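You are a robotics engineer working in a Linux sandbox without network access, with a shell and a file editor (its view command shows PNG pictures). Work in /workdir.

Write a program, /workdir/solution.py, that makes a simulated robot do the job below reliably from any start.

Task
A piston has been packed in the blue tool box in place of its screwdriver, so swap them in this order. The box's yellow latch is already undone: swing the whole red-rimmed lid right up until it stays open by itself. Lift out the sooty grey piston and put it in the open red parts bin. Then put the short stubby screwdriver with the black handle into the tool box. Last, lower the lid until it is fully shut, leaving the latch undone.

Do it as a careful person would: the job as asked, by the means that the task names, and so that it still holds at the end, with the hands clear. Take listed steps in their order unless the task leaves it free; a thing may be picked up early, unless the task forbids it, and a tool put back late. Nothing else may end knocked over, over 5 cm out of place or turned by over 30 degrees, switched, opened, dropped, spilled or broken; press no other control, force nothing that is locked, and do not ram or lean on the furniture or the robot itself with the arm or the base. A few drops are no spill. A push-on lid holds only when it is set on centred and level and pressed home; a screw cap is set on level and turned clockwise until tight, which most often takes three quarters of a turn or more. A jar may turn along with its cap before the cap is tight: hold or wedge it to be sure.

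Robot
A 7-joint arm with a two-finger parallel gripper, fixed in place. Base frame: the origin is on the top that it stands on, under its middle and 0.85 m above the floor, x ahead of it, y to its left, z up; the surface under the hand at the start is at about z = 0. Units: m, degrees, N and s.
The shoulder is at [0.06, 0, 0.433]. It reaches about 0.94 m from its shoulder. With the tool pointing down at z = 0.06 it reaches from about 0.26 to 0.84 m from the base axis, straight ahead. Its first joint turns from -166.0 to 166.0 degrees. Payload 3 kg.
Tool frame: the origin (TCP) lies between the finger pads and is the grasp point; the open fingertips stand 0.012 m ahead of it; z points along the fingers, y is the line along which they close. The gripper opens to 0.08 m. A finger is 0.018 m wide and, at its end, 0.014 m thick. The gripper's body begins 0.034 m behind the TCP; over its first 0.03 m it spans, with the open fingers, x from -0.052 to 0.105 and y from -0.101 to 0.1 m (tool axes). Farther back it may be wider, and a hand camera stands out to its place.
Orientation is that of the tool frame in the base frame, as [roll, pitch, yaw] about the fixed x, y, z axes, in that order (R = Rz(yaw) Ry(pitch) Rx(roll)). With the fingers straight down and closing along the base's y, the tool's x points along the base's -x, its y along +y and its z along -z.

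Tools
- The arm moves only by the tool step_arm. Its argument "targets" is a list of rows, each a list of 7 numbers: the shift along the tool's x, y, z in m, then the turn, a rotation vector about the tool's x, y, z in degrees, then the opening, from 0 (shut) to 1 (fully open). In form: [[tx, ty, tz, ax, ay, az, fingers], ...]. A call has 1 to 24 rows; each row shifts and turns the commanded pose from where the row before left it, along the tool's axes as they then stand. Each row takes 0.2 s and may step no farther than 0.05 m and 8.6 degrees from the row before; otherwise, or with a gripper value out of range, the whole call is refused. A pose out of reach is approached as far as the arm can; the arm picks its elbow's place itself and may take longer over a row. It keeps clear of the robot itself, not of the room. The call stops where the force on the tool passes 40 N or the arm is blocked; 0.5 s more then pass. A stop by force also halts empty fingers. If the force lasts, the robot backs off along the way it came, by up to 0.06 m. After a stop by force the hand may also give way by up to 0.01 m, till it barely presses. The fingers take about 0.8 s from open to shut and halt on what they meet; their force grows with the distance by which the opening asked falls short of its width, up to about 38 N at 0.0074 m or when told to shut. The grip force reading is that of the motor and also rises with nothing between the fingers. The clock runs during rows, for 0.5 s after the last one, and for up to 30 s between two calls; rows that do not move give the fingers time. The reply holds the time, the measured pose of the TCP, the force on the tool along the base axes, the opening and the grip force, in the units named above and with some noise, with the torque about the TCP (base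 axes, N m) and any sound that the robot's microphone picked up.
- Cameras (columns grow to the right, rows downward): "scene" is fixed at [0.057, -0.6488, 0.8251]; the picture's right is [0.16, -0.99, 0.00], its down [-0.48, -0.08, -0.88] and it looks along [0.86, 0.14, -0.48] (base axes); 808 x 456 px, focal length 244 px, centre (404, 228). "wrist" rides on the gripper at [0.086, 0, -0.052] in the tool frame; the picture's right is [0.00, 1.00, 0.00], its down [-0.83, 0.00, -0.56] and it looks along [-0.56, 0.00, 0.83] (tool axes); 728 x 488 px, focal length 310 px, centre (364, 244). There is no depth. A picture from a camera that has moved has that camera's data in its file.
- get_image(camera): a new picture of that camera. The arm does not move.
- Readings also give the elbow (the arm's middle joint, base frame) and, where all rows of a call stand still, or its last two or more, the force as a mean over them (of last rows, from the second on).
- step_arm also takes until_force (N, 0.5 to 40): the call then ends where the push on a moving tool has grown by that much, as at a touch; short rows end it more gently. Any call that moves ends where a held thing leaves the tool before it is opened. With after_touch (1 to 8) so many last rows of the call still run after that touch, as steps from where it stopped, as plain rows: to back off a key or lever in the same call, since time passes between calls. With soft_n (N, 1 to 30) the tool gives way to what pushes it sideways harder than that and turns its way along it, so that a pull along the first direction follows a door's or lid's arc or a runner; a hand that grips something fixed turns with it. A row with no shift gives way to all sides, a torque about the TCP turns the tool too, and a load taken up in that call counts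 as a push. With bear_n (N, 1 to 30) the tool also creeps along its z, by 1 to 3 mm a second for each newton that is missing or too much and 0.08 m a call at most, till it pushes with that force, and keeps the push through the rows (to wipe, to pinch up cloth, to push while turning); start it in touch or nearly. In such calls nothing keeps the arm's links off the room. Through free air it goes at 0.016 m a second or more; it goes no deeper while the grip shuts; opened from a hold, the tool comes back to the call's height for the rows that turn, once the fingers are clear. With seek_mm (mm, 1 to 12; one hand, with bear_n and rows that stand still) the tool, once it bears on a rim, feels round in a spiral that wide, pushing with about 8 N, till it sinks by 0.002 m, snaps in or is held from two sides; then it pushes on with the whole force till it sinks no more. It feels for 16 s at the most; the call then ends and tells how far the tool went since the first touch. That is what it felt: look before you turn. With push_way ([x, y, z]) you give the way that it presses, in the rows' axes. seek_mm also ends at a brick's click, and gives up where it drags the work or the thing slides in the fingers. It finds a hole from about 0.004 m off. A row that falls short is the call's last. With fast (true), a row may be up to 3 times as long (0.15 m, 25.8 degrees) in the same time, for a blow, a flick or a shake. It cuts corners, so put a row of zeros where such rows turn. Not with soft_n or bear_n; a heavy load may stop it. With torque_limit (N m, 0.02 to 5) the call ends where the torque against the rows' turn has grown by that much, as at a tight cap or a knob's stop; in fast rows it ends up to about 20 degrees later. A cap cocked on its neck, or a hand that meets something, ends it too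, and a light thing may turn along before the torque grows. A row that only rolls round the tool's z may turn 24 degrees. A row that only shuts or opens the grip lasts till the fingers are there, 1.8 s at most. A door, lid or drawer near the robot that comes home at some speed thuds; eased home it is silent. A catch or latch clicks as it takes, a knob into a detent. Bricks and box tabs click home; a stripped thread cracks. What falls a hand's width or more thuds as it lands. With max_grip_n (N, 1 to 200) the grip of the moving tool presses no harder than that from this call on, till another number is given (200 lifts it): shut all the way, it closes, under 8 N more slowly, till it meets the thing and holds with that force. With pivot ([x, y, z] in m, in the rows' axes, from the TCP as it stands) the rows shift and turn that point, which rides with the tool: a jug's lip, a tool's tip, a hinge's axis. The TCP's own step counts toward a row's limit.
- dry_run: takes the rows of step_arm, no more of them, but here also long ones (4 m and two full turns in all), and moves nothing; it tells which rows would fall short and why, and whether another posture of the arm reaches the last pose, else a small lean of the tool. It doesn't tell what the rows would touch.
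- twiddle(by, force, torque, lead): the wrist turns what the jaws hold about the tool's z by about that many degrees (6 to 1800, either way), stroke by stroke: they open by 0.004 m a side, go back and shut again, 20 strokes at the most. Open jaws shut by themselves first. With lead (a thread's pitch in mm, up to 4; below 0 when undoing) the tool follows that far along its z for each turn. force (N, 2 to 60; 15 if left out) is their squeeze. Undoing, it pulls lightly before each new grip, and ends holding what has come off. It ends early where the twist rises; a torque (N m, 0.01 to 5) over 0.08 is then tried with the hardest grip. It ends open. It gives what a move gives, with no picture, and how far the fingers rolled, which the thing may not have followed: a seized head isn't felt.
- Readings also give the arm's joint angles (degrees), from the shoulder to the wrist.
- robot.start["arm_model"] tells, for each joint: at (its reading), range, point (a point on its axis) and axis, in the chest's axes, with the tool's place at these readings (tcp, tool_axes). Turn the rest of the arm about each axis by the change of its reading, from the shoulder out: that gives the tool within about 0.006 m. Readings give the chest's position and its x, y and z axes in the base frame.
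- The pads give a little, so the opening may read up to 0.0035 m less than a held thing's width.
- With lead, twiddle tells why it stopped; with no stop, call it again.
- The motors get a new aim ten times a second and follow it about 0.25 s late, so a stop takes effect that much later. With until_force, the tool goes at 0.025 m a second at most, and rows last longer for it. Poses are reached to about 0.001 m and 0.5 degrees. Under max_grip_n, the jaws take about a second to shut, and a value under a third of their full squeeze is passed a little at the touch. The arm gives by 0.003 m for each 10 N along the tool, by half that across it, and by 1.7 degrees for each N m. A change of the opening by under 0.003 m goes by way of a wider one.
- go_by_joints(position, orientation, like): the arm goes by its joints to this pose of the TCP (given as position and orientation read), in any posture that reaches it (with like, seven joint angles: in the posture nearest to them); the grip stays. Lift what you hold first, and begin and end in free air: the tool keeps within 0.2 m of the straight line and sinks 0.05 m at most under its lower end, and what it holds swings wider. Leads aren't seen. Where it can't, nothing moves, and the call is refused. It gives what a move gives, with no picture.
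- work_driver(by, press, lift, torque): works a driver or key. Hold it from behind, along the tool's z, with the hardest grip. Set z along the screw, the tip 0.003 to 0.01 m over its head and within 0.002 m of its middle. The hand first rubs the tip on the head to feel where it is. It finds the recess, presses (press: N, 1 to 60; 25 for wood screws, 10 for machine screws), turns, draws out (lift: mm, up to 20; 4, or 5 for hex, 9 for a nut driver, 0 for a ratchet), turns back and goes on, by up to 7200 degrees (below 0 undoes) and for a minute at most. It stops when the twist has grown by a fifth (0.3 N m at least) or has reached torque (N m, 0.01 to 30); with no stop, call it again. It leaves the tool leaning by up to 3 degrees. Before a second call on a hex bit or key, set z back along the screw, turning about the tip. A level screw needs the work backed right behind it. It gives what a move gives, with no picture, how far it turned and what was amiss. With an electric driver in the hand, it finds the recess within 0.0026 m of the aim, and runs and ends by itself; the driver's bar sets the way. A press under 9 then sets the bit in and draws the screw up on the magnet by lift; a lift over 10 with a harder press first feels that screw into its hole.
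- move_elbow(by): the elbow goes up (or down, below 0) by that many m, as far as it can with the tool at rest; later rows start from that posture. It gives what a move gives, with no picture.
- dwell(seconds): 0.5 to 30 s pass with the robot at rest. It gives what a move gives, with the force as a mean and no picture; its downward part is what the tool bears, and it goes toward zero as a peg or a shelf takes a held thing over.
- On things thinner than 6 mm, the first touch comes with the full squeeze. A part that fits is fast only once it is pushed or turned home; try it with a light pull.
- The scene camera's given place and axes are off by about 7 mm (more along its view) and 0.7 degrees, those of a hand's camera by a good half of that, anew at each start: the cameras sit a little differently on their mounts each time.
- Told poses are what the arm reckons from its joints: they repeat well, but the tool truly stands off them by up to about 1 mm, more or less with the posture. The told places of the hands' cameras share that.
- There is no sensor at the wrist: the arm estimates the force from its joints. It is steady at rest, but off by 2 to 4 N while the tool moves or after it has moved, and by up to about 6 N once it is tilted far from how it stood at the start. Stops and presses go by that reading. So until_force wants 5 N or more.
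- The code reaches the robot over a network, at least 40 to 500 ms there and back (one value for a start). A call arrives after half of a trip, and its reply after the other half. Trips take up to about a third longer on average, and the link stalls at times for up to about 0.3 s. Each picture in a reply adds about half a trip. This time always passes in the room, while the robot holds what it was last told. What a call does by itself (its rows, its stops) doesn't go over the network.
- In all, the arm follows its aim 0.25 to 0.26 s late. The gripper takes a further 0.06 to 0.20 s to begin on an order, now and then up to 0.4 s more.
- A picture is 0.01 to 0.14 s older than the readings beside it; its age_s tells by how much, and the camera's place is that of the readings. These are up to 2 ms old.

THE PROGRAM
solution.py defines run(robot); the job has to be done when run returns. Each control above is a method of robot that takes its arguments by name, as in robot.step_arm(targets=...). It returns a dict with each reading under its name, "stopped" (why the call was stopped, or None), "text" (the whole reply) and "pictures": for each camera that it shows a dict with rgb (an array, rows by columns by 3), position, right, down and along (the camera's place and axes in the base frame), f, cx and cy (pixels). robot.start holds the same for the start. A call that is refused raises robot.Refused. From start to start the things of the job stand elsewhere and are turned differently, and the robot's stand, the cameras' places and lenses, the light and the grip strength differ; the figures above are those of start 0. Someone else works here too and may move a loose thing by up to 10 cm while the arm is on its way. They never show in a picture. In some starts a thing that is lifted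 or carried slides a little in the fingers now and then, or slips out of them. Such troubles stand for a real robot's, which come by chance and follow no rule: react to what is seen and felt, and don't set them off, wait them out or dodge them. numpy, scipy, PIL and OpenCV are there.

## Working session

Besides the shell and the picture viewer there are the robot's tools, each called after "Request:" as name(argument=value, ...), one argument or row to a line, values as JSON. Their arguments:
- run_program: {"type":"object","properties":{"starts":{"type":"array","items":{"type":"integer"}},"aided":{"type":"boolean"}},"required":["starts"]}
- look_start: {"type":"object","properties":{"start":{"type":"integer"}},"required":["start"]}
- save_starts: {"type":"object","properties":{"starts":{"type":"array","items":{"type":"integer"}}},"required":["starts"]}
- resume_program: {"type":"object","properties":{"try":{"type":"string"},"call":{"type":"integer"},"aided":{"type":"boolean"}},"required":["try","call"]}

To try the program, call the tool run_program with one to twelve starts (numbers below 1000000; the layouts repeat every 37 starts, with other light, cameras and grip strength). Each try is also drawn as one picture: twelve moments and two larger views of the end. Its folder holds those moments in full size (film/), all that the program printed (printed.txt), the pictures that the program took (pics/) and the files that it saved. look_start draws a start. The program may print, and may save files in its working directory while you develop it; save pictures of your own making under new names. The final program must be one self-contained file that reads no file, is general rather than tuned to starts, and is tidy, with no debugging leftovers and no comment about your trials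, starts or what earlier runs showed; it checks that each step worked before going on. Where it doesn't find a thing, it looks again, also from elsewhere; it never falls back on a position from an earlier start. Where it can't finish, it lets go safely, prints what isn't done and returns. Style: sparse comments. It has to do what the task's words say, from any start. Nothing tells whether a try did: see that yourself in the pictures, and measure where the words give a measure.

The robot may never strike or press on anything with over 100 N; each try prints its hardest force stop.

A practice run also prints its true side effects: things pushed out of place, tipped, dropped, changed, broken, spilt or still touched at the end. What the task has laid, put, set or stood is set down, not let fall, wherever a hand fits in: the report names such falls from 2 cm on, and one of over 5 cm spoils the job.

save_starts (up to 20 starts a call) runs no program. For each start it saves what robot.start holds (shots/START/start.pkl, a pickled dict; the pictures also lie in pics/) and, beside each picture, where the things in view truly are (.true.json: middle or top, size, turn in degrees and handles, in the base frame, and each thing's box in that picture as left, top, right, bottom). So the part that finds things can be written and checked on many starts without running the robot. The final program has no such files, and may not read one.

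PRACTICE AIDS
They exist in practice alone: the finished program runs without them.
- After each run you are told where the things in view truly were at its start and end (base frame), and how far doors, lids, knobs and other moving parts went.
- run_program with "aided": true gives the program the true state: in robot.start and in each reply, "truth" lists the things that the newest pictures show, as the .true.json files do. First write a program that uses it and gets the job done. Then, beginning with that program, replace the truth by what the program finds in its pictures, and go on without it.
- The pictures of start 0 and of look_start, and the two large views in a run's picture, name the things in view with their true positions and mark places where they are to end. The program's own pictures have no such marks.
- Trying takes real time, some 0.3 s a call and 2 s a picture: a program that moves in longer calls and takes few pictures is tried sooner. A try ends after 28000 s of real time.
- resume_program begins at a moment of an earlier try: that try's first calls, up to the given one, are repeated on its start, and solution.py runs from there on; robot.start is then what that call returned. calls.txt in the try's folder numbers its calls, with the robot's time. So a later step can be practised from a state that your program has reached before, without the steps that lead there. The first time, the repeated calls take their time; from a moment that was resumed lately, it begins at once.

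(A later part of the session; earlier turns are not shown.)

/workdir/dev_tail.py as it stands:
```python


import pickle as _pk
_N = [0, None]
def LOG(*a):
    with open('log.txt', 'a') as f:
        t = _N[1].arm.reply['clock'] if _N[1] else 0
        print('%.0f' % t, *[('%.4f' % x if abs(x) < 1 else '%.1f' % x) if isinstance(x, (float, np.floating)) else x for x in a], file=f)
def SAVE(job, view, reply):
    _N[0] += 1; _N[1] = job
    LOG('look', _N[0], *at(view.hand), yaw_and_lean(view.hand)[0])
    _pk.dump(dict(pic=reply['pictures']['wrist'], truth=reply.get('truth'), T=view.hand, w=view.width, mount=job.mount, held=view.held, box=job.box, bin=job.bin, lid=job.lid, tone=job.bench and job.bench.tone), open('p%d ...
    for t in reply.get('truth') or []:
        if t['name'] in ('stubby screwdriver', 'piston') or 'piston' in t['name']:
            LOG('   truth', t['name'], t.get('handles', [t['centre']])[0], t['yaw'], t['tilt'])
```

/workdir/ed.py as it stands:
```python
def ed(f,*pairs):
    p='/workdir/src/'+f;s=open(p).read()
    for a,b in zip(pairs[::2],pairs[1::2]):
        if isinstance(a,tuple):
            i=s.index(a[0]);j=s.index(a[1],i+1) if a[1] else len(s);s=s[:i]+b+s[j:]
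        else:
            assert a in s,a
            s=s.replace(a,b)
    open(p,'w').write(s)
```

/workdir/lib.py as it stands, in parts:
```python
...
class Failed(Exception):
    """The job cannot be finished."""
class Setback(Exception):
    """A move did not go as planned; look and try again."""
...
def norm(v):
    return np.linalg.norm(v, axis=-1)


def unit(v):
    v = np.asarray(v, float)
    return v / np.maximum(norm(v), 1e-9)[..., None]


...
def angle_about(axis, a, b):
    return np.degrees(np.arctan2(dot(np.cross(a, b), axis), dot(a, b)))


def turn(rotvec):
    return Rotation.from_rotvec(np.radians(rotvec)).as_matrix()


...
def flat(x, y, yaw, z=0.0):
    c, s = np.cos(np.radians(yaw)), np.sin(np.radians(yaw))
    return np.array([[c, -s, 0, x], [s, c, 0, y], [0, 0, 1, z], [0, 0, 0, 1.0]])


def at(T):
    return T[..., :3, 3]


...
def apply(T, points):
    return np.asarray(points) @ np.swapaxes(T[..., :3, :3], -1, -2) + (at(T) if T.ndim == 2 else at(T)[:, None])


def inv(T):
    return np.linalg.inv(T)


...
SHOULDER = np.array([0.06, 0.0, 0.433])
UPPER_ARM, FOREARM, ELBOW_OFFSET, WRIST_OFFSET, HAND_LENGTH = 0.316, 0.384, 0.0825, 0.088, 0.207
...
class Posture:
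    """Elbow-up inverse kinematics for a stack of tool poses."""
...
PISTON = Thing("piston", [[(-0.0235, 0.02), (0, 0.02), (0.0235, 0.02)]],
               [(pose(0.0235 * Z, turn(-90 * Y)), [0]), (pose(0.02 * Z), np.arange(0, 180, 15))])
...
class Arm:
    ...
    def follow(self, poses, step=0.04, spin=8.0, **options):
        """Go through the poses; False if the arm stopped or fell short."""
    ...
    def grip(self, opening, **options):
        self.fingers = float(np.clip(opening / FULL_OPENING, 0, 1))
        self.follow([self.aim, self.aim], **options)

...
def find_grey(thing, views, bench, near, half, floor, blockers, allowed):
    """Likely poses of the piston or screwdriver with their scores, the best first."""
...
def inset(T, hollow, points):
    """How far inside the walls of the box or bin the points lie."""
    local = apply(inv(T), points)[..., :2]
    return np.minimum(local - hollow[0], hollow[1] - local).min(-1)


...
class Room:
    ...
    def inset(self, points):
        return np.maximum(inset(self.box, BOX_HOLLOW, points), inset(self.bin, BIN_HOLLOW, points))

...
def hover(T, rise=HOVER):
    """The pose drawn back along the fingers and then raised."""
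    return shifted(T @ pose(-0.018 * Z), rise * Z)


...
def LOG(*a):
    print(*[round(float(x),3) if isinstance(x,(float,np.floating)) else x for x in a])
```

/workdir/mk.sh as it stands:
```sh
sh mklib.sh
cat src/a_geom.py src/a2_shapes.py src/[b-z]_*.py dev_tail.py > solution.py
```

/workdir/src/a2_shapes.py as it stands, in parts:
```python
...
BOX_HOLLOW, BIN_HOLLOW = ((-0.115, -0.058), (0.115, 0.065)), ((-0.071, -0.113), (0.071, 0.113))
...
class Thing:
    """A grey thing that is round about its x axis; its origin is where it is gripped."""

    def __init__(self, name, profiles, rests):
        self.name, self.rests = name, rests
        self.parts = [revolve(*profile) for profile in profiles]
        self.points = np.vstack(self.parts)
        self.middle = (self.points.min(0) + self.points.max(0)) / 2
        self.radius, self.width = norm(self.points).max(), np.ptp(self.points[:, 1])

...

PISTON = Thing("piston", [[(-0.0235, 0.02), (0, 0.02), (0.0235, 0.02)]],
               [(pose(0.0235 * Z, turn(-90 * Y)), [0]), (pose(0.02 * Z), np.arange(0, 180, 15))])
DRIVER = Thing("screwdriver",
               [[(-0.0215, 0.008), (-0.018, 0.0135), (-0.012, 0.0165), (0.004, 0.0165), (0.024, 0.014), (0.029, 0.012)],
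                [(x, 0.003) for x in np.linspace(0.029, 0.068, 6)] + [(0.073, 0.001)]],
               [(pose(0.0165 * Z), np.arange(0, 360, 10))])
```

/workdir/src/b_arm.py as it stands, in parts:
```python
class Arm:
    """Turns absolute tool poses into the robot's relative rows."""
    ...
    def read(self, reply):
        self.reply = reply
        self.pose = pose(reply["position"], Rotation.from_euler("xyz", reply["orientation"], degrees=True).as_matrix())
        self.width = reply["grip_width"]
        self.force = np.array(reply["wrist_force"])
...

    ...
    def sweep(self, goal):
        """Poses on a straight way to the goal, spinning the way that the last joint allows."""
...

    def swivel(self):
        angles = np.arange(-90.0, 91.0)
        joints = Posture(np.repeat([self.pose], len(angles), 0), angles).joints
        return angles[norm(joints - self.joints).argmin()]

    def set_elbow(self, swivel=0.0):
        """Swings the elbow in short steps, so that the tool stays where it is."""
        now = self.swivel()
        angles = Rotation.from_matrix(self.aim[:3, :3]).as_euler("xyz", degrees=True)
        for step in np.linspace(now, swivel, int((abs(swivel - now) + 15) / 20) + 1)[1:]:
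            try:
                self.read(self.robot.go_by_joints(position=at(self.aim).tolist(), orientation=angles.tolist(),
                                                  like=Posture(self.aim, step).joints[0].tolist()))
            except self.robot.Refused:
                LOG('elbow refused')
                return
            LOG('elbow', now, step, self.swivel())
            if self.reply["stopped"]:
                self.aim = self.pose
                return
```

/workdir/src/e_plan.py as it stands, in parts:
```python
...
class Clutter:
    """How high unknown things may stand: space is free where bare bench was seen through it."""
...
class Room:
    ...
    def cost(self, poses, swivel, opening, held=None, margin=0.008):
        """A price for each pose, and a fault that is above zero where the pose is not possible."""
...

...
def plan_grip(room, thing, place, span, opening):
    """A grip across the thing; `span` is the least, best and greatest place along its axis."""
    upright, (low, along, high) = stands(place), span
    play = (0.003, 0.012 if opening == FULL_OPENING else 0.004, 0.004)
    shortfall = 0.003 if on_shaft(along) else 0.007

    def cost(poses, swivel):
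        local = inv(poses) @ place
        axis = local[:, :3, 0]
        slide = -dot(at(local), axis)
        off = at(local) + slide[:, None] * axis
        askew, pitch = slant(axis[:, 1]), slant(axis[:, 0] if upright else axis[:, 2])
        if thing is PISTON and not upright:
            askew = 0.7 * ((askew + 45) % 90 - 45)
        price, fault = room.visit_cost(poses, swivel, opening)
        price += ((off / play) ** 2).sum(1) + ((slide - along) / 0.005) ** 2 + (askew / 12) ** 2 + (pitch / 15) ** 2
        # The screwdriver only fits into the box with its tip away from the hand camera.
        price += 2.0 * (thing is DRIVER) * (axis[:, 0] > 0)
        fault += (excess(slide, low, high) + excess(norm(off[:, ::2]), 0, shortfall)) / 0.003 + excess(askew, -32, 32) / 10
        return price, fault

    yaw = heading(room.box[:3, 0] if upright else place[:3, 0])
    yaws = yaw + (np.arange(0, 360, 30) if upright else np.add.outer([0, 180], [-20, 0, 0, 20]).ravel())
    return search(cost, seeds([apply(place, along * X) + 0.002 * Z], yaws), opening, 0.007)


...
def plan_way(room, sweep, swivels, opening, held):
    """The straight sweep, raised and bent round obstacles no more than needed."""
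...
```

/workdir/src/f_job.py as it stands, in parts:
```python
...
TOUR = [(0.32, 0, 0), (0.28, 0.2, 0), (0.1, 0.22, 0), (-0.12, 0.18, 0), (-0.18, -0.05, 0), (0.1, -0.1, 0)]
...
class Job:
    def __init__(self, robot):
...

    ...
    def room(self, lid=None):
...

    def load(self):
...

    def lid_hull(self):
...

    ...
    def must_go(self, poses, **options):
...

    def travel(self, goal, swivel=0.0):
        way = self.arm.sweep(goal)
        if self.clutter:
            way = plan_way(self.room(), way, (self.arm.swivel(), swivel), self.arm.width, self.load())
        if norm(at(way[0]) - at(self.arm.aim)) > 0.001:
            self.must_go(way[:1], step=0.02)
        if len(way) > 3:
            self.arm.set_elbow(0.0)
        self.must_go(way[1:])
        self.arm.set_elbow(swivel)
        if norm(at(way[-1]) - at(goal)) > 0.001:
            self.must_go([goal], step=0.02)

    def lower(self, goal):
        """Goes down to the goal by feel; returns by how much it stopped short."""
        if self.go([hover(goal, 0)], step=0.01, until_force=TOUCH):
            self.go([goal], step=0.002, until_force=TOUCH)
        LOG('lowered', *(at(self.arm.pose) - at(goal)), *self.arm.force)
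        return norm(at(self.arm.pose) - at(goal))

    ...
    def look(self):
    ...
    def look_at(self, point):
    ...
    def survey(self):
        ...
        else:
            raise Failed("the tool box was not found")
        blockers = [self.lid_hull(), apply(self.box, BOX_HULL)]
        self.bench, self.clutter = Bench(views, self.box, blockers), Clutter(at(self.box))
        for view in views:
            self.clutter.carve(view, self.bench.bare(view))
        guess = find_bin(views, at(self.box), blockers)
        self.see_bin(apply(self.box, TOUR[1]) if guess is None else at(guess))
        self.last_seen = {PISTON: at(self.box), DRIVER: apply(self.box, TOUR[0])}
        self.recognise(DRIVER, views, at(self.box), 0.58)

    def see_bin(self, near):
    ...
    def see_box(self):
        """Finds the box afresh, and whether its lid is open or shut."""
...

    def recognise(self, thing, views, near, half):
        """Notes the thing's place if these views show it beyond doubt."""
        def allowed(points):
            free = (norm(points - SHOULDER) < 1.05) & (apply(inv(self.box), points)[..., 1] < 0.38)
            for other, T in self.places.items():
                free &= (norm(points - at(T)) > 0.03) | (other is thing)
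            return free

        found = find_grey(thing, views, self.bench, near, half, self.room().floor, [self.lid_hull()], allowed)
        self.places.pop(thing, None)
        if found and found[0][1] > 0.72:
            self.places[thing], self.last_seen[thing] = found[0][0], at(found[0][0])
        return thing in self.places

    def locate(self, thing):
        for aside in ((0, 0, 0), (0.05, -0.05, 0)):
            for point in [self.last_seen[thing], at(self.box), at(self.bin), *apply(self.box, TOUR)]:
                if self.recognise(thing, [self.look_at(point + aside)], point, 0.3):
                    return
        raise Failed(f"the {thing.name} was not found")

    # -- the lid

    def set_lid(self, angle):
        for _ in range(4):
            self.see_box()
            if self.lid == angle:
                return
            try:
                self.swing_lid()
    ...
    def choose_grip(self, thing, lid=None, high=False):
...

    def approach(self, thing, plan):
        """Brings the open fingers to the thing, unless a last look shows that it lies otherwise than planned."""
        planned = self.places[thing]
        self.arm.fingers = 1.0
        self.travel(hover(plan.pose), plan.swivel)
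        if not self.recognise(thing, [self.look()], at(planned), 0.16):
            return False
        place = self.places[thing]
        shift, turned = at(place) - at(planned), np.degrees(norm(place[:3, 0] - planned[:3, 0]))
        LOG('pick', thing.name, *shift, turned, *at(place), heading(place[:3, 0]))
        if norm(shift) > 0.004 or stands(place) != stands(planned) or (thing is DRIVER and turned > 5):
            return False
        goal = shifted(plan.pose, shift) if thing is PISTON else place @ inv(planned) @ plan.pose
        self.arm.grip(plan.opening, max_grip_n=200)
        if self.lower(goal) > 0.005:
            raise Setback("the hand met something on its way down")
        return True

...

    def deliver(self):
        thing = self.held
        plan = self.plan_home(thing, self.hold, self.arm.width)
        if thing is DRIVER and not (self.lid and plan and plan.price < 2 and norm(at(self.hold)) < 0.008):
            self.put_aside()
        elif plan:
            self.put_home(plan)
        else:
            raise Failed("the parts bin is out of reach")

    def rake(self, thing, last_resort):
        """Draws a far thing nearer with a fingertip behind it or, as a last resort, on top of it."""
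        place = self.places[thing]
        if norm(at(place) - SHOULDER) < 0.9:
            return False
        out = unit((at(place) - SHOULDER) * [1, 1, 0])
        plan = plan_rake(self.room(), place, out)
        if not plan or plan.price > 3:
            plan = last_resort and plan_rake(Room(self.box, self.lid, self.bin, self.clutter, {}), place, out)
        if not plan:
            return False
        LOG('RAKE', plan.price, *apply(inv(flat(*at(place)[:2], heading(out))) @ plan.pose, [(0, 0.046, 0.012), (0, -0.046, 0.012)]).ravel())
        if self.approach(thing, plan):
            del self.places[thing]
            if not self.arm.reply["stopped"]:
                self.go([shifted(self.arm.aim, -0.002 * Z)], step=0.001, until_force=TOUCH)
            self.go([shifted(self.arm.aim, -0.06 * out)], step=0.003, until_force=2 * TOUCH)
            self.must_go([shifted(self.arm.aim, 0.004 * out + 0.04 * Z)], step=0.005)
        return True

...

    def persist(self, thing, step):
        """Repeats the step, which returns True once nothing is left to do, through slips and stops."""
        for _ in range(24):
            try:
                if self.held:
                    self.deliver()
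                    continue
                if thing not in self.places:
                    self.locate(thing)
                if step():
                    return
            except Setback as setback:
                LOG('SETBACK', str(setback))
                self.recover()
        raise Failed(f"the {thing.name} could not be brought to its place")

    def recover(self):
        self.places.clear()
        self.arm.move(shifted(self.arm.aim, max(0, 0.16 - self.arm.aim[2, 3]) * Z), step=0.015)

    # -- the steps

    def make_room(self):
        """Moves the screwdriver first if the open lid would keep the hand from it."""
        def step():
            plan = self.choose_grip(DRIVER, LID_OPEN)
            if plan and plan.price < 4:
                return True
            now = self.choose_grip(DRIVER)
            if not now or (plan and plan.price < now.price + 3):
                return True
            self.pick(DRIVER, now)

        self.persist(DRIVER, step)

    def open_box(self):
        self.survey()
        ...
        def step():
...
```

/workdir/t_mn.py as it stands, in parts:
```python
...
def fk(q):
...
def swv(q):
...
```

```bash
cd /workdir && python - <<'E'
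from ed import ed
ed('b_arm.py',('    def swivel(self)',None),'''    def swivel(self):
        """How far the elbow is swung about the line from the shoulder to the wrist."""
        wrist = apply(self.pose, WRIST_OFFSET * turn(-self.joints[6] * Z) @ X - HAND_LENGTH * Z)
        line = unit(wrist - SHOULDER)
        return angle_about(line, np.cross(Z, line), np.cross(self.reply["elbow"] - SHOULDER, line))

    def set_elbow(self, swivel=0.0):
        """Swings the elbow in short steps, so that the tool stays where it is."""
        if abs(swivel - self.swivel()) < 4:
            return
        path = Posture(np.repeat([self.aim], 200, 0), np.linspace(self.swivel(), swivel, 200)).joints
        run = np.cumsum(np.abs(np.diff(path, axis=0, prepend=[self.joints])).max(1))
        angles = Rotation.from_matrix(self.aim[:3, :3]).as_euler("xyz", degrees=True).tolist()
        for joints in path[np.searchsorted(run, np.linspace(0, run[-1], int(run[-1] / 28) + 2)[1:])]:
            if np.abs(joints - self.joints).max() > 100:
                LOG('ELBOWFLIP')
                return
            try:
                self.read(self.robot.go_by_joints(position=at(self.aim).tolist(), orientation=angles, like=joints.tolist()))
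            except self.robot.Refused:
                LOG('elbow refused')
                return
            LOG('elbow', swivel, self.swivel())
            if self.reply["stopped"]:
                self.aim = self.pose
                raise Setback("the arm was stopped")


''')
ed('e_plan.py','''np.add.outer([0, 180], [-20, 0, 0, 20]).ravel())''','''np.add.outer(range(0, 360, 90), [-20, 0, 0, 20]).ravel())''')
ed('f_job.py',('    def travel(','    def lower('),'''    def travel(self, goal, swivel=0.0):
        way = self.arm.sweep(goal)
        if self.clutter:
            way = plan_way(self.room(), way, (self.arm.swivel(), swivel), self.arm.width, self.load())
        if norm(at(way[0]) - at(self.arm.aim)) > 0.001:
            self.must_go(way[:1], step=0.02)
        if len(way) > 3:
            self.arm.set_elbow(0.0)
        self.must_go(way[1:])
        if swivel and self.room().cost(goal[None], 0, self.arm.width)[1] > 0:
            self.arm.set_elbow(swivel)
        if norm(at(way[-1]) - at(goal)) > 0.001:
            self.must_go([goal], step=0.02)
        self.arm.set_elbow(swivel)

''')
E
sh mk.sh; cat > t_cov.py <<'E'
from t_plan import *
from multiprocessing import Pool
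def one(a):
    bx,x,y,yaw=a;B=flat(bx,0,0);j=Job.__new__(Job);j.box=B;j.bin=B@flat(.17,.27,0);j.lid=100.;j.clutter=Clutter(at(B));j.clutter.heights[:]=0
    P=B@flat(x,y,yaw or 0,.004)@PISTON.rests[yaw is not None][0];j.places={PISTON:P}
    p=j.choose_grip(PISTON)
    return '  -  ' if p is None else '%4.1f '%p.price
if __name__=='__main__':
    xs=(-.085,-.06,-.03,0,.03,.06,.085);ys=(-.027,.004,.035)
    with Pool(2) as P:
      for bx in(.45,.55):
        for yaw in(None,0,45,90):
            R=P.map(one,[(bx,x,y,yaw) for y in ys for x in xs]);print(bx,'%4s'%yaw,' | '.join(''.join(R[i*7:i*7+7]) for i in range(3)),flush=True)
E
python - <<'E'
from t_mn import *
a=Arm.__new__(Arm)
for k,tr in pickle.load(open('runs/014_start3/kin.pkl','rb'))[1:5]:
    T,q=tr[5];a.pose=T;a.joints=q;a.reply={'elbow':list(fk(q)[2][3])};print(a.swivel(),swv(q))
E
export OMP_NUM_THREADS=1; time python t_cov.py
```

```text
1.8992729430454691 1.998816336358117
15.50605899409047 15.496279358531073
27.553425089356416 27.5952124842162
22.26697262018594 22.29569614816316
0.45 None  7.9  3.7  1.3  0.2  2.2  4.9  8.2  |  8.2  3.3  1.2  0.2  2.2  5.2   -   |   -  13.9 11.9 11.3 12.0   -  16.4 
0.45    0   -    -   9.3  0.0   -    -    -   |   -    -   8.6  0.3   -    -    -   |   -    -    -    -    -    -    -  
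0.45   45   -    -    -   7.1   -    -    -   |   -    -  13.3  5.0   -    -    -   |   -    -    -    -    -    -    -  
0.45   90   -    -   6.7  0.3   -    -    -   |   -    -   5.1  0.3   -    -    -   |   -    -    -    -    -    -    -  
0.55 None  8.0  3.7  1.3  0.2  1.5  4.3  8.0  |  7.8  3.4  1.3  0.2  1.3  5.3  7.9  | 16.3 13.0 11.9 11.2 12.2 12.2 16.9 
0.55    0   -    -    -   0.0   -    -    -   |   -    -  11.8  0.2   -    -    -   |   -    -    -    -    -    -    -  
0.55   45   -    -    -   7.0   -    -    -   |   -    -  13.3  5.0 16.9   -    -   |   -    -    -    -    -    -    -  
0.55   90   -    -    -   0.3   -    -    -   |   -    -   6.8  0.2   -    -    -   |   -    -    -    -    -    -    -  
real	9m8.317s
user	13m33.000s
sys	2m36.574s
```

```bash
cd /workdir && python - <<'E'
from ed import ed
ed('a2_shapes.py','''    def __init__(self, name, profiles, rests):
        self.name, self.rests = name, rests''','''    def __init__(self, name, sure_score, profiles, rests):
        self.name, self.sure_score, self.rests = name, sure_score, rests''','Thing("piston", ','Thing("piston", 0.8, ','Thing("screwdriver",','Thing("screwdriver", 0.71,')
ed('f_job.py',('    def recognise(','    # -- the lid'),'''    def sightings(self, thing, views, near, half):
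        """Where these views may show the thing, with scores, the best first."""
        taken = [at(T) for other, T in self.places.items() if other is not thing]

        def allowed(points):
            free = (norm(points - SHOULDER) < 1.05) & (apply(inv(self.box), points)[..., 1] < 0.38)
            return free & np.all([norm(points - place) > 0.03 for place in taken], 0)

        def find(what):
            return find_grey(what, views, self.bench, near, half, self.room().floor, [self.lid_hull()], allowed)

        if thing is DRIVER:
            taken += [at(T) for T, score in find(PISTON) if score > 0.83]
        return [(T, score) for T, score in find(thing) if score > 0.55]

    def note(self, thing, T):
        self.places[thing], self.last_seen[thing] = T, at(T)

    def locate(self, thing):
        for aside in ((0, 0, 0), (0.04, -0.04, 0)):
            ruled_out = []
            for point in [self.last_seen[thing], at(self.box), at(self.bin), *apply(self.box, TOUR)]:
                for T, score in self.sightings(thing, [self.look_at(point + aside)], point, 0.3)[:3]:
                    if score < thing.sure_score or norm((at(T) - point)[:2]) > 0.05:
                        if any(norm(at(T) - place) < 0.03 for place in ruled_out):
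                            continue
                        ruled_out.append(at(T))
                        T, score = (self.sightings(thing, [self.look_at(at(T) + aside)], at(T), 0.1) + [(T, 0)])[0]
                    if score >= thing.sure_score:
                        return self.note(thing, T)
        raise Failed(f"the {thing.name} was not found")

''',
'''        self.last_seen = {PISTON: at(self.box), DRIVER: apply(self.box, TOUR[0])}
        self.recognise(DRIVER, views, at(self.box), 0.58)
''','''        hints = self.sightings(DRIVER, views, at(self.box), 0.58)
        self.last_seen = {PISTON: at(self.box), DRIVER: at(hints[0][0]) if hints else apply(self.box, TOUR[0])}
''',
('    def approach(','        shift, turned'),'''    def approach(self, thing, plan, tolerance=0.005):
        """Brings the open fingers to the thing, unless a last look shows that it lies otherwise than planned."""
        self.arm.fingers = 1.0
        self.travel(hover(plan.pose), plan.swivel)
        planned = self.places.pop(thing)
        place, score = (self.sightings(thing, [self.look()], at(planned), 0.1) + [(planned, 0)])[0]
        if score < thing.sure_score - 0.11 or norm(at(place) - at(planned)) > 0.015:
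            return False
        self.note(thing, place)
''','if self.lower(goal) > 0.005:','if self.lower(goal) > tolerance:',
'if self.approach(thing, plan):','if self.approach(thing, plan, 0.012):',
('    def persist(','    # -- the steps'),'''    def persist(self, thing, step):
        """Repeats the step, which returns True once nothing is left to do, through slips and stops."""
        upset = False
        for _ in range(30):
            try:
                if upset:
                    self.take_stock()
                if self.held:
                    self.deliver(regrip=upset)
                elif thing not in self.places:
                    self.locate(thing)
                elif step():
                    return
                upset = False
            except Setback as setback:
                LOG('SETBACK', str(setback))
                upset = True
                self.places.pop(thing, None)
                self.back_off()
        raise Failed(f"the {thing.name} could not be brought to its place")

    def back_off(self):
        if not self.held:
            self.arm.grip(self.arm.width + 0.004)
        self.arm.follow([hover(self.arm.aim, rise) for rise in (0, max(0, 0.15 - self.arm.aim[2, 3]))], step=0.015)

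    def take_stock(self):
        """Finds the box and the bin again after the arm may have pushed them."""
        if inset(self.bin, BIN_HOLLOW, at(self.arm.pose)) > -0.12:
            self.see_bin(at(self.bin))
        if self.held:
            self.see_box()
        else:
            self.set_lid(self.lid)

''','def deliver(self):','def deliver(self, regrip):',
'''if thing is DRIVER and not (self.lid and plan and plan.price < 2 and norm(at(self.hold)) < 0.008):''','''fits = self.lid and plan and plan.price < 2 and norm(at(self.hold)) < 0.008
        if thing is DRIVER and (regrip or not fits):''')
E
sh mk.sh
```

```text
(no output)
```

Request:
run_program(
  starts=[0,18,30,16,36,10,6,13],
  aided=true,
)

```text
start 0: the program ran to its end; ended at 291 s after 116 calls; force stops 0; side effects: none; picture: runs/015_start0/film.png
truly, at the start (base frame, m): tool box lid middle [0.45, 0.004, 0.096], turned to -0.0 degrees (shut 0.0, open 100.0); parts bin top [0.749, 0.263, 0.004], turned -87.0 degrees; stubby screwdriver middle [0.865, 0.122, 0.017], turned 158.0 degrees; lid middle [0.49, 0.51, 0.216], turned 10.0 degrees; measuring jug middle [0.37, 0.3, 0.073], turned 20.0 degrees; motor oil bottle middle [0.49, 0.51, 0.112], turned 10.0 degrees; degreaser bottle middle [0.17, 0.3, 0.112], turned 20.0 degrees
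truly, at the end (base frame, m): tool box lid middle [0.452, 0.003, 0.096], turned to -0.0 degrees (shut 0.0, open 100.0); sooty piston middle [0.696, 0.288, 0.028], turned -158.0 degrees; clear organiser cover middle [0.453, 0.003, 0.118], turned to -0.0 degrees (shut 0.0, open 85.0); left red clip middle [0.475, -0.066, 0.104], turned to -0.0 degrees (shut 0.0, open 80.0); yellow latch middle [0.43, -0.093, 0.102], turned to 79.6 degrees (shut 0.0, open 80.0); right red clip middle [0.525, -0.067, 0.104], turned to -0.0 degrees (shut 0.0, open 80.0); blue tool box middle [0.452, 0.0, 0.044], turned -1.0 degrees; open grease tin middle [0.49, 0.16, 0.018], turned 0.0 degrees; new air filter middle [0.35, 0.15, 0.027], turned 4.0 degrees; measuring jug middle [0.37, 0.3, 0.073], turned 20.0 degrees; new spark plug middle [0.18, 0.16, 0.044], turned 0.0 degrees; spark plug stand middle [0.18, 0.16, 0.011], turned 0.0 degrees
truly, parts that move: tool box lid turns from 0 (shut) to 100 (open) degrees: -0 at the start, -0 to 100 on the way, -0 at the end; clear organiser cover turns from 0 (shut) to 85 (open) degrees: -0 at the start, -0 to 0.4 on the way, -0 at the end; left red clip turns from 0 (shut) to 80 (open) degrees: -0 at the start, -0 to -0 on the way, -0 at the end; right red clip turns from 0 (shut) to 80 (open) degrees: -0 at the start, -0 to -0 on the way, -0 at the end; yellow latch turns from 0 (shut) to 80 (open) degrees: 79.8 at the start, 78.6 to 80 on the way, 79.6 at the end; kitchen scale tare button slides from 0 (shut) to 2 (open) mm: -0 at the start, -0 to -0 on the way, -0 at the end; degreaser bottle trigger turns from 0 (shut) to 20 (open) degrees: -0 at the start, -0 to -0 on the way, -0 at the end

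start 18: the program ran to its end; ended at 273 s after 115 calls; force stops 0; side effects: none; picture: runs/015_start18/film.png
truly, at the start (base frame, m): tool box lid middle [0.45, 0.004, 0.096], turned to -0.0 degrees (shut 0.0, open 100.0); parts bin top [0.659, 0.217, 0.004], turned -16.0 degrees; stubby screwdriver middle [0.88, 0.131, 0.017], turned 147.0 degrees; clear organiser cover middle [0.451, 0.004, 0.118], turned to -0.0 degrees (shut 0.0, open 85.0); left red clip middle [0.474, -0.066, 0.104], turned to -0.0 degrees (shut 0.0, open 80.0); right red clip middle [0.524, -0.066, 0.104], turned to -0.0 degrees (shut 0.0, open 80.0); yellow latch middle [0.429, -0.093, 0.102], turned to 79.8 degrees (shut 0.0, open 80.0); blue tool box middle [0.45, 0.0, 0.044], turned 0.0 degrees
truly, at the end (base frame, m): tool box lid middle [0.45, 0.0, 0.096], turned to -0.0 degrees (shut 0.0, open 100.0); sooty piston middle [0.623, 0.212, 0.028], turned -96.0 degrees; parts bin top [0.659, 0.217, 0.004], turned -16.0 degrees; clear organiser cover middle [0.451, 0.0, 0.118], turned to -0.0 degrees (shut 0.0, open 85.0); left red clip middle [0.474, -0.069, 0.104], turned to 0.0 degrees (shut 0.0, open 80.0); yellow latch middle [0.429, -0.096, 0.102], turned to 79.1 degrees (shut 0.0, open 80.0); right red clip middle [0.524, -0.069, 0.104], turned to 0.0 degrees (shut 0.0, open 80.0); blue tool box middle [0.45, -0.003, 0.044], turned 0.0 degrees; open grease tin middle [0.49, 0.16, 0.018], turned 0.0 degrees; new air filter middle [0.35, 0.15, 0.027], turned 4.0 degrees; measuring jug middle [0.37, 0.3, 0.073], turned 20.0 degrees; parts bin middle [0.659, 0.217, 0.063], turned -16.0 degrees; new spark plug middle [0.18, 0.16, 0.044], turned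 0.0 degrees; spark plug stand middle [0.18, 0.16, 0.011], turned 0.0 degrees
truly, parts that move: tool box lid turns from 0 (shut) to 100 (open) degrees: -0 at the start, -0 to 100 on the way, -0 at the end; clear organiser cover turns from 0 (shut) to 85 (open) degrees: -0 at the start, -0 to 0.4 on the way, -0 at the end; left red clip turns from 0 (shut) to 80 (open) degrees: -0 at the start, -0 to -0 on the way, 0 at the end; right red clip turns from 0 (shut) to 80 (open) degrees: -0 at the start, -0 to -0 on the way, 0 at the end; yellow latch turns from 0 (shut) to 80 (open) degrees: 79.8 at the start, 77.3 to 79.8 on the way, 79.1 at the end; kitchen scale tare button slides from 0 (shut) to 2 (open) mm: -0 at the start, -0 to -0 on the way, -0 at the end; degreaser bottle trigger turns from 0 (shut) to 20 (open) degrees: -0 at the start, -0 to -0 on the way, -0 at the end

start 30: the program ran to its end; ended at 534 s after 170 calls; force stops 0; side effects: none; picture: runs/015_start30/film.png
truly, at the start (base frame, m): tool box lid middle [0.392, -0.386, 0.096], turned to -0.0 degrees (shut 0.0, open 100.0); stubby screwdriver middle [0.61, -0.677, 0.017], turned 23.0 degrees; yellow latch middle [0.309, -0.44, 0.102], turned to 79.8 degrees (shut 0.0, open 80.0); left red clip middle [0.36, -0.452, 0.104], turned to -0.0 degrees (shut 0.0, open 80.0); clear organiser cover middle [0.393, -0.387, 0.118], turned to -0.0 degrees (shut 0.0, open 85.0); right red clip middle [0.395, -0.488, 0.104], turned to -0.0 degrees (shut 0.0, open 80.0); blue tool box middle [0.389, -0.389, 0.044], turned -45.0 degrees
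truly, at the end (base frame, m): tool box lid middle [0.388, -0.386, 0.096], turned to -0.0 degrees (shut 0.0, open 100.0); sooty piston middle [0.735, -0.365, 0.028], turned 129.0 degrees; clear organiser cover middle [0.389, -0.387, 0.118], turned to -0.0 degrees (shut 0.0, open 85.0); left red clip middle [0.356, -0.452, 0.104], turned to -0.0 degrees (shut 0.0, open 80.0); yellow latch middle [0.305, -0.439, 0.102], turned to 79.1 degrees (shut 0.0, open 80.0); right red clip middle [0.39, -0.488, 0.104], turned to -0.0 degrees (shut 0.0, open 80.0); blue tool box middle [0.386, -0.389, 0.044], turned -46.0 degrees; new air filter middle [0.424, -0.212, 0.027], turned -41.0 degrees; open grease tin middle [0.53, -0.304, 0.018], turned -45.0 degrees; measuring jug middle [0.545, -0.12, 0.073], turned -25.0 degrees; new spark plug middle [0.311, -0.085, 0.044], turned -45.0 degrees; spark plug stand middle [0.311, -0.085, 0.011], turned -45.0 degrees; parts bin middle [0.731, -0.421, 0.063], turned -149.0 degrees
truly, parts that move: tool box lid turns from 0 (shut) to 100 (open) degrees: -0 at the start, -0 to 100 on the way, -0 at the end; yellow latch turns from 0 (shut) to 80 (open) degrees: 79.8 at the start, 78.8 to 79.8 on the way, 79.1 at the end; left red clip turns from 0 (shut) to 80 (open) degrees: -0 at the start, -0 to -0 on the way, -0 at the end; clear organiser cover turns from 0 (shut) to 85 (open) degrees: -0 at the start, -0 to 0.4 on the way, -0 at the end; right red clip turns from 0 (shut) to 80 (open) degrees: -0 at the start, -0 to -0 on the way, -0 at the end; kitchen scale tare button slides from 0 (shut) to 2 (open) mm: -0 at the start, -0 to -0 on the way, -0 at the end; degreaser bottle trigger turns from 0 (shut) to 20 (open) degrees: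 -0 at the start, -0 to -0 on the way, -0 at the end

start 16: the program ran to its end; ended at 277 s after 108 calls; force stops 0; side effects: none; picture: runs/015_start16/film.png
truly, at the start (base frame, m): tool box lid middle [0.55, 0.004, 0.096], turned to -0.0 degrees (shut 0.0, open 100.0); stubby screwdriver middle [0.854, 0.089, 0.017], turned -96.0 degrees; degreaser bottle trigger middle [0.241, 0.29, 0.18], turned to -0.0 degrees (shut 0.0, open 20.0); measuring jug middle [0.47, 0.3, 0.073], turned 20.0 degrees; degreaser bottle middle [0.27, 0.3, 0.112], turned 20.0 degrees; new air filter middle [0.45, 0.15, 0.027], turned 4.0 degrees; lid middle [0.59, 0.51, 0.216], turned 10.0 degrees; new spark plug middle [0.28, 0.16, 0.044], turned 0.0 degrees; clear organiser cover middle [0.551, 0.004, 0.118], turned to -0.0 degrees (shut 0.0, open 85.0); kitchen scale tare button middle [0.405, 0.404, 0.019], slid to -0.0 (shut 0.0, open 0.002); spark plug stand middle [0.28, 0.16, 0.011], turned 0.0 degrees; open grease tin middle [0.59, 0.16, 0.018], turned 0.0 degrees; motor oil bottle middle [0.59, 0.51, 0.112], turned 10.0 degrees; blue tool box middle [0.55, 0.0, 0.044], turned 0.0 degrees; left red clip middle [0.574, -0.066, 0.104], turned to -0.0 degrees (shut 0.0, open 80.0); brass jet block middle [0.18, 0.22, 0.009], turned 20.0 degrees
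truly, at the end (base frame, m): tool box lid middle [0.55, 0.001, 0.096], turned to -0.0 degrees (shut 0.0, open 100.0); sooty piston middle [0.752, 0.253, 0.028], turned 81.0 degrees; parts bin top [0.72, 0.27, 0.004], turned 0.0 degrees; clear organiser cover middle [0.552, 0.001, 0.118], turned to -0.0 degrees (shut 0.0, open 85.0); left red clip middle [0.575, -0.068, 0.104], turned to 0.0 degrees (shut 0.0, open 80.0); yellow latch middle [0.529, -0.096, 0.102], turned to 78.9 degrees (shut 0.0, open 80.0); right red clip middle [0.625, -0.069, 0.104], turned to 0.0 degrees (shut 0.0, open 80.0); blue tool box middle [0.55, -0.003, 0.044], turned 0.0 degrees; open grease tin middle [0.59, 0.16, 0.018], turned 0.0 degrees; new air filter middle [0.45, 0.15, 0.027], turned 4.0 degrees; measuring jug middle [0.47, 0.3, 0.073], turned 20.0 degrees; new spark plug middle [0.28, 0.16, 0.044], turned 0.0 degrees; parts bin middle [0.72, 0.27, 0.063], turned 0.0 degrees; spark plug stand middle [0.28, 0.16, 0.011], turned 0.0 degrees
truly, parts that move: tool box lid turns from 0 (shut) to 100 (open) degrees: -0 at the start, -0 to 100 on the way, -0 at the end; degreaser bottle trigger turns from 0 (shut) to 20 (open) degrees: -0 at the start, -0 to -0 on the way, -0 at the end; clear organiser cover turns from 0 (shut) to 85 (open) degrees: -0 at the start, -0 to 0.4 on the way, -0 at the end; kitchen scale tare button slides from 0 (shut) to 2 (open) mm: -0 at the start, -0 to -0 on the way, -0 at the end; left red clip turns from 0 (shut) to 80 (open) degrees: -0 at the start, -0 to -0 on the way, 0 at the end; right red clip turns from 0 (shut) to 80 (open) degrees: -0 at the start, -0 to -0 on the way, 0 at the end; yellow latch turns from 0 (shut) to 80 (open)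 degrees: 79.8 at the start, 78 to 79.8 on the way, 78.9 at the end

start 36: the program ran to its end; ended at 262 s after 104 calls; force stops 0; side effects: none; picture: runs/015_start36/film.png
truly, at the start (base frame, m): tool box lid middle [0.55, 0.004, 0.096], turned to -0.0 degrees (shut 0.0, open 100.0); stubby screwdriver middle [0.805, 0.087, 0.017], turned -1.0 degrees; clear organiser cover middle [0.551, 0.004, 0.118], turned to -0.0 degrees (shut 0.0, open 85.0); yellow latch middle [0.529, -0.093, 0.102], turned to 79.8 degrees (shut 0.0, open 80.0); left red clip middle [0.574, -0.066, 0.104], turned to -0.0 degrees (shut 0.0, open 80.0); degreaser bottle trigger middle [0.241, 0.29, 0.18], turned to -0.0 degrees (shut 0.0, open 20.0); right red clip middle [0.624, -0.066, 0.104], turned to -0.0 degrees (shut 0.0, open 80.0); new air filter middle [0.45, 0.15, 0.027], turned 4.0 degrees; blue tool box middle [0.55, 0.0, 0.044], turned 0.0 degrees; new spark plug middle [0.28, 0.16, 0.044], turned 0.0 degrees; measuring jug middle [0.47, 0.3, 0.073], turned 20.0 degrees
truly, at the end (base frame, m): tool box lid middle [0.547, 0.006, 0.096], turned to -0.0 degrees (shut 0.0, open 100.0); sooty piston middle [0.68, 0.31, 0.028], turned -112.0 degrees; parts bin top [0.723, 0.264, 0.004], turned -179.0 degrees; clear organiser cover middle [0.549, 0.006, 0.118], turned to -0.0 degrees (shut 0.0, open 85.0); left red clip middle [0.571, -0.063, 0.104], turned to -0.0 degrees (shut 0.0, open 80.0); yellow latch middle [0.526, -0.091, 0.102], turned to 79.6 degrees (shut 0.0, open 80.0); right red clip middle [0.621, -0.064, 0.104], turned to -0.0 degrees (shut 0.0, open 80.0); blue tool box middle [0.547, 0.002, 0.044], turned 0.0 degrees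; new air filter middle [0.45, 0.15, 0.027], turned 4.0 degrees; open grease tin middle [0.59, 0.16, 0.018], turned 0.0 degrees; measuring jug middle [0.47, 0.3, 0.073], turned 20.0 degrees; new spark plug middle [0.28, 0.16, 0.044], turned 0.0 degrees; parts bin middle [0.723, 0.264, 0.063], turned -179.0 degrees; spark plug stand middle [0.28, 0.16, 0.011], turned 0.0 degrees
truly, parts that move: tool box lid turns from 0 (shut) to 100 (open) degrees: -0 at the start, -0 to 100 on the way, -0 at the end; clear organiser cover turns from 0 (shut) to 85 (open) degrees: -0 at the start, -0 to 0.4 on the way, -0 at the end; yellow latch turns from 0 (shut) to 80 (open) degrees: 79.8 at the start, 79.6 to 80 on the way, 79.6 at the end; left red clip turns from 0 (shut) to 80 (open) degrees: -0 at the start, -0 to -0 on the way, -0 at the end; degreaser bottle trigger turns from 0 (shut) to 20 (open) degrees: -0 at the start, -0 to -0 on the way, -0 at the end; right red clip turns from 0 (shut) to 80 (open) degrees: -0 at the start, -0 to -0 on the way, -0 at the end; kitchen scale tare button slides from 0 (shut) to 2 (open) mm: -0 at the start, -0 to -0 on the way, -0 at the end

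start 10: the program ran to its end; ended at 144 s after 59 calls; force stops 0; side effects: none; picture: runs/015_start10/film.png
truly, at the start (base frame, m): tool box lid middle [0.45, 0.004, 0.096], turned to -0.0 degrees (shut 0.0, open 100.0); stubby screwdriver middle [0.869, -0.001, 0.017], turned 110.0 degrees; yellow latch middle [0.429, -0.093, 0.102], turned to 79.8 degrees (shut 0.0, open 80.0); left red clip middle [0.474, -0.066, 0.104], turned to -0.0 degrees (shut 0.0, open 80.0); right red clip middle [0.524, -0.066, 0.104], turned to -0.0 degrees (shut 0.0, open 80.0); clear organiser cover middle [0.451, 0.004, 0.118], turned to -0.0 degrees (shut 0.0, open 85.0)
truly, at the end (base frame, m): tool box lid middle [0.449, 0.093, 0.156], turned to 100.0 degrees (shut 0.0, open 100.0); sooty piston middle [0.52, 0.01, 0.028], turned -8.0 degrees; stubby screwdriver middle [0.869, -0.001, 0.017], turned 110.0 degrees; blue tool box top [0.448, 0.005, 0.004], turned 0.0 degrees; right red clip middle [0.523, 0.112, 0.222], turned to -0.0 degrees (shut 0.0, open 80.0); left red clip middle [0.473, 0.113, 0.222], turned to -0.0 degrees (shut 0.0, open 80.0); yellow latch middle [0.428, 0.116, 0.25], turned to 80.0 degrees (shut 0.0, open 80.0); clear organiser cover middle [0.45, 0.115, 0.152], turned to 0.4 degrees (shut 0.0, open 85.0); blue tool box middle [0.448, 0.001, 0.044], turned 0.0 degrees; open grease tin middle [0.49, 0.16, 0.018], turned 0.0 degrees; new air filter middle [0.35, 0.15, 0.027], turned 4.0 degrees; parts bin middle [0.705, 0.219, 0.063], turned -118.0 degrees; measuring jug middle [0.37, 0.3, 0.073], turned 20.0 degrees; new spark plug middle [0.18, 0.16, 0.044], turned 0.0 degrees; lid middle [0.49, 0.51, 0.216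], turned 10.0 degrees
truly, parts that move: tool box lid turns from 0 (shut) to 100 (open) degrees: -0 at the start, -0 to 100 on the way, 100 at the end; yellow latch turns from 0 (shut) to 80 (open) degrees: 79.8 at the start, 79.8 to 80 on the way, 80 at the end; left red clip turns from 0 (shut) to 80 (open) degrees: -0 at the start, -0 to -0 on the way, -0 at the end; right red clip turns from 0 (shut) to 80 (open) degrees: -0 at the start, -0 to -0 on the way, -0 at the end; clear organiser cover turns from 0 (shut) to 85 (open) degrees: -0 at the start, -0 to 0.4 on the way, 0.4 at the end; kitchen scale tare button slides from 0 (shut) to 2 (open) mm: -0 at the start, -0 to -0 on the way, -0 at the end; degreaser bottle trigger turns from 0 (shut) to 20 (open) degrees: -0 at the start, -0 to -0 on the way, -0 at the end
Stopped because the piston cannot be gripped where it lies. Not done: put the piston into the parts bin; put the screwdriver into the tool box; shut the lid.

start 6: the program ran to its end; ended at 240 s after 108 calls; force stops 0; side effects: none; picture: runs/015_start6/film.png
truly, at the start (base frame, m): tool box lid middle [0.45, 0.004, 0.096], turned to -0.0 degrees (shut 0.0, open 100.0); parts bin top [0.682, 0.171, 0.004], turned -85.0 degrees; stubby screwdriver middle [0.826, 0.036, 0.017], turned 169.0 degrees; lid middle [0.49, 0.51, 0.216], turned 10.0 degrees; measuring jug middle [0.37, 0.3, 0.073], turned 20.0 degrees; degreaser bottle middle [0.17, 0.3, 0.112], turned 20.0 degrees; motor oil bottle middle [0.49, 0.51, 0.112], turned 10.0 degrees; bottom right small-parts cabinet drawer middle [0.095, 0.545, 0.449], slid to 0.0 (shut 0.0, open 0.125); clear organiser cover middle [0.451, 0.004, 0.118], turned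 to -0.0 degrees (shut 0.0, open 85.0); new air filter middle [0.35, 0.15, 0.027], turned 4.0 degrees; third right small-parts cabinet drawer middle [0.095, 0.545, 0.522], slid to 0.0 (shut 0.0, open 0.125); open grease tin middle [0.49, 0.16, 0.018], turned 0.0 degrees; kitchen scale tare button middle [0.305, 0.404, 0.019], slid to -0.0 (shut 0.0, open 0.002); lid middle [0.78, 0.41, 0.236], turned 10.0 degrees
truly, at the end (base frame, m): tool box lid middle [0.446, 0.004, 0.096], turned to -0.0 degrees (shut 0.0, open 100.0); sooty piston middle [0.735, 0.176, 0.028], turned 33.0 degrees; clear organiser cover middle [0.448, 0.004, 0.118], turned to -0.0 degrees (shut 0.0, open 85.0); left red clip middle [0.47, -0.065, 0.104], turned to 0.0 degrees (shut 0.0, open 80.0); yellow latch middle [0.425, -0.092, 0.102], turned to 79.6 degrees (shut 0.0, open 80.0); right red clip middle [0.52, -0.066, 0.104], turned to 0.0 degrees (shut 0.0, open 80.0); blue tool box middle [0.446, 0.0, 0.044], turned 0.0 degrees; new air filter middle [0.35, 0.15, 0.027], turned 4.0 degrees; open grease tin middle [0.49, 0.16, 0.018], turned 0.0 degrees; measuring jug middle [0.37, 0.3, 0.073], turned 20.0 degrees; parts bin middle [0.682, 0.171, 0.063], turned -85.0 degrees; new spark plug middle [0.18, 0.16, 0.044], turned 0.0 degrees; spark plug stand middle [0.18, 0.16, 0.011], turned 0.0 degrees
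truly, parts that move: tool box lid turns from 0 (shut) to 100 (open) degrees: -0 at the start, -0 to 100 on the way, -0 at the end; bottom right small-parts cabinet drawer slides from 0 (shut) to 125 (open) mm: 0 at the start, 0 to 0 on the way, 0 at the end; clear organiser cover turns from 0 (shut) to 85 (open) degrees: -0 at the start, -0 to 0.4 on the way, -0 at the end; third right small-parts cabinet drawer slides from 0 (shut) to 125 (open) mm: 0 at the start, 0 to 0 on the way, 0 at the end; kitchen scale tare button slides from 0 (shut) to 2 (open) mm: -0 at the start, -0 to -0 on the way, -0 at the end; left red clip turns from 0 (shut) to 80 (open) degrees: -0 at the start, -0 to -0 on the way, 0 at the end; right red clip turns from 0 (shut) to 80 (open) degrees: -0 at the start, -0 to -0 on the way, 0 at the end; yellow latch turns from 0 (shut) to 80 (open) degrees: 79.8 at the start, 78.9 to 80 on the way, 79.6 at the end

start 13: the program ran to its end; ended at 716 s after 308 calls; force stops 0; side effects: none; picture: runs/015_start13/film.png
truly, at the start (base frame, m): tool box lid middle [0.45, 0.004, 0.096], turned to -0.0 degrees (shut 0.0, open 100.0); clear organiser cover middle [0.451, 0.004, 0.118], turned to -0.0 degrees (shut 0.0, open 85.0); left red clip middle [0.474, -0.066, 0.104], turned to -0.0 degrees (shut 0.0, open 80.0); yellow latch middle [0.429, -0.093, 0.102], turned to 79.8 degrees (shut 0.0, open 80.0); right red clip middle [0.524, -0.066, 0.104], turned to -0.0 degrees (shut 0.0, open 80.0); measuring jug middle [0.37, 0.3, 0.073], turned 20.0 degrees; new air filter middle [0.35, 0.15, 0.027], turned 4.0 degrees; blue tool box middle [0.45, 0.0, 0.044], turned 0.0 degrees; open grease tin middle [0.49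, 0.16, 0.018], turned 0.0 degrees; lid middle [0.49, 0.51, 0.216], turned 10.0 degrees
truly, at the end (base frame, m): tool box lid middle [0.45, 0.09, 0.156], turned to 100.0 degrees (shut 0.0, open 100.0); sooty piston middle [0.624, 0.26, 0.028], turned -74.0 degrees; parts bin top [0.663, 0.224, 0.004], turned -172.0 degrees; stubby screwdriver middle [0.828, 0.214, 0.017], turned 10.0 degrees; blue tool box top [0.449, 0.003, 0.004], turned -1.0 degrees; lid middle [0.78, 0.41, 0.236], turned 10.0 degrees; cleaner bottle middle [0.78, 0.41, 0.122], turned 10.0 degrees; parts bin middle [0.663, 0.224, 0.063], turned -172.0 degrees; tread plate middle [1.025, 0.356, 0.117], turned 0.0 degrees; tall carton middle [1.008, 0.505, 0.25], turned 0.0 degrees; yellow latch middle [0.429, 0.113, 0.25], turned to 79.5 degrees (shut 0.0, open 80.0); lid middle [0.49, 0.51, 0.216], turned 10.0 degrees; clear organiser cover middle [0.452, 0.112, 0.152], turned to 0.4 degrees (shut 0.0, open 85.0); funnel middle [0.63, 0.51, 0.063], turned 0.0 degrees; open grease tin middle [0.49, 0.16, 0.018], turned 0.0 degrees; motor oil bottle middle [0.49, 0.51, 0.112], turned 10.0 degrees
truly, parts that move: tool box lid turns from 0 (shut) to 100 (open) degrees: -0 at the start, -0 to 100 on the way, 100 at the end; clear organiser cover turns from 0 (shut) to 85 (open) degrees: -0 at the start, -0 to 0.4 on the way, 0.4 at the end; left red clip turns from 0 (shut) to 80 (open) degrees: -0 at the start, -0 to -0 on the way, -0 at the end; yellow latch turns from 0 (shut) to 80 (open) degrees: 79.8 at the start, 79.3 to 79.8 on the way, 79.5 at the end; right red clip turns from 0 (shut) to 80 (open) degrees: -0 at the start, -0 to -0 on the way, -0 at the end; kitchen scale tare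 button slides from 0 (shut) to 2 (open) mm: -0 at the start, -0 to -0 on the way, -0 at the end; bottom right small-parts cabinet drawer slides from 0 (shut) to 125 (open) mm: 0 at the start, 0 to 0 on the way, 0 at the end; degreaser bottle trigger turns from 0 (shut) to 20 (open) degrees: -0 at the start, -0 to -0 on the way, -0 at the end
Stopped because the screwdriver could not be brought to its place. Not done: put the screwdriver into the tool box; shut the lid.
```

```bash
cd /workdir && python sm.py 015 | cut -c1-700
```

```text
015_start0 p?[0.57]@6 p?[0.68]@7 pick-p@11[0.8 -1.4 0] w39.5 ELBOWFLIP put.78(1 -0 0.1) p?[0.61]@14 pick-s@14[0.4 0.6 2] STOP@169:clock: 169.4 short(0 -4 31 F1 -0 4) SETBACK:the hand met something p?[0.65]@18 s?[0.73]@18 p?[0.63]@19 p?[0.55]@20 s?[0.74]@20 pick-s@20[1.6 -0.5 2] w40.3 put.79(0 1 0.1) p?[0.71]@22 
015_start6 p?[0.58]@8 p?[0.68]@9 pick-p@13[-1.7 -0.9 0] w38.7 ELBOWFLIP put.90(-4 -1 -0.1) p?[0.67]@16 s?[0.74]@16 pick-s@16[-2.9 -1.7 -1] w35.2 put.66(-0 1 0.1) p?[0.74]@18 
015_start10 p?[0.61]@6 s?[0.71]@6 p?[0.66]@7 pick-p@11[-1.0 -1.3 0] w0.0 SETBACK:the fingers closed on Stopped because the piston cannot be gripped where it lies. Not done: put the piston into the parts bin; put the screwdriver into the tool box; shut the lid.
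015_start13 p?[0.62]@6 s?[0.63]@6 p?[0.64]@7 s?[0.53]@7 p?[0.72]@8 s?[0.53]@8 p?[0.68]@9 s?[0.68]@9 p?[0.67]@10 pick-p@14[-0.6 -2.1 0] w39.5 ELBOWFLIP put.80(-1 1 -0.5) p?[0.59]@17 s?[0.68]@17 pick-s@17[-0.6 -1.3 -1] STOP@166:clock: 166.4 short(-0 0 37 F2 -1 3) SETBACK:the hand met something p?[0.68]@21 p?[0.61]@22 s?[0.68]@22 pick-s@22[0.1 -1.6 1] STOP@203:clock: 202.9 short(-1 0 37 F3 1 3) SETBACK:the hand met something p?[0.67]@26 p?[0.61]@27 s?[0.68]@27 pick-s@27[0.2 -0.8 0] STOP@240:clock: 240.3 short(-1 -0 37 F-0 -1 2) SETBACK:the hand met something p?[0.66]@31 p?[0.61]@32 s?[0.68]@32 pick-s@32[-0.7 -1.3 -1] STOP@278:clock: 277.9 short(0 1 38 F3 -1 2) SETBACK:the hand met something p?[
015_start16 p?[0.63]@6 s?[0.69]@6 p?[0.65]@7 p?[0.51]@8 s?[0.63]@8 pick-s@8[-0.5 -1.6 -2] w35.4 ASIDE p?[0.73]@9 pick-p@13[1.1 -2.0 0] w39.6 put.76(0 -2 0.0) p?[0.63]@16 pick-s@16[1.3 -1.0 2] w35.0 put.62(0 -1 0.0) short(1 0 2 F-2 0 4) way26.7@17 p?[0.71]@18 
015_start18 p?[0.59]@6 p?[0.67]@7 p?[0.64]@8 pick-s@8[-1.3 0.2 -2] w5.2 ASIDE p?[0.67]@9 pick-p@13[0.4 -1.1 0] w39.5 ELBOWFLIP put.82(1 -2 0.0) STOP@175:clock: 175.0 p?[0.53]@16 s?[0.68]@16 pick-s@16[0.5 -0.4 -1] w34.8 put.73(0 0 0.4) p?[0.73]@18 
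015_start30 p?[0.67]@6 s?[0.7]@6 p?[0.69]@7 pick-p@11[-1.9 -1.0 0] w39.8 put.80(1 -2 0.5) RAKE 7.4 -0.0496 0.0610 0.0111 0.0168 -0.0002 0.0286 p?[0.54]@14 s?[0.68]@14 pick-s@14(moved 3 6°)[-0.8 -1.9 5] RAKE 8.3 -0.0493 0.0616 0.0112 0.0164 -0.0001 0.0298 p?[0.53]@15 s?[0.66]@15 pick-s@15[-0.8 -2.2 5] STOP@199:clock: 198.8 short(-1 -2 8 F1 0 1) way26.1@15 p?[0.66]@16 RAKE 1.9 -0.0390 0.0597 0.0105 0.0304 0.0011 0.0253 p?[0.65]@17 s?[0.69]@17 pick-s@17(moved 3 8°)[1.2 -1.4 -0] RAKE 1.4 -0.0420 0.0604 0.0108 0.0266 -0.0000 0.0216 p?[0.64]@18 s?[0.69]@18 pick-s@18[1.2 -1.4 0] STOP@262:clock: 262.0 short(-5 -5 11 F1 1 1) SETBACK:the hand met something p?[0.66]@20 RAKE 1.3 0.0262 -0.0005 0.0213 -0
015_start36 p?[0.57]@6 s?[0.69]@6 p?[0.55]@7 s?[0.72]@7 p?[0.55]@8 s?[0.65]@8 pick-s@8[0.4 -0.8 1] w5.4 ASIDE p?[0.68]@9 pick-p@13[-1.1 -0.4 0] w39.6 put.83(-1 1 -0.2) STOP@170:clock: 170.3 short(4 -0 17 F-2 -1 0) STOP@174:clock: 173.9 FEEL 0.0167 0.0167 p?[0.62]@16 s?[0.73]@16 pick-s@16[-0.3 -0.4 1] w35.3 put.66(1 -0 0.4) short(-2 0 2 F-2 0 3) way16.5@17 p?[0.72]@18 
```

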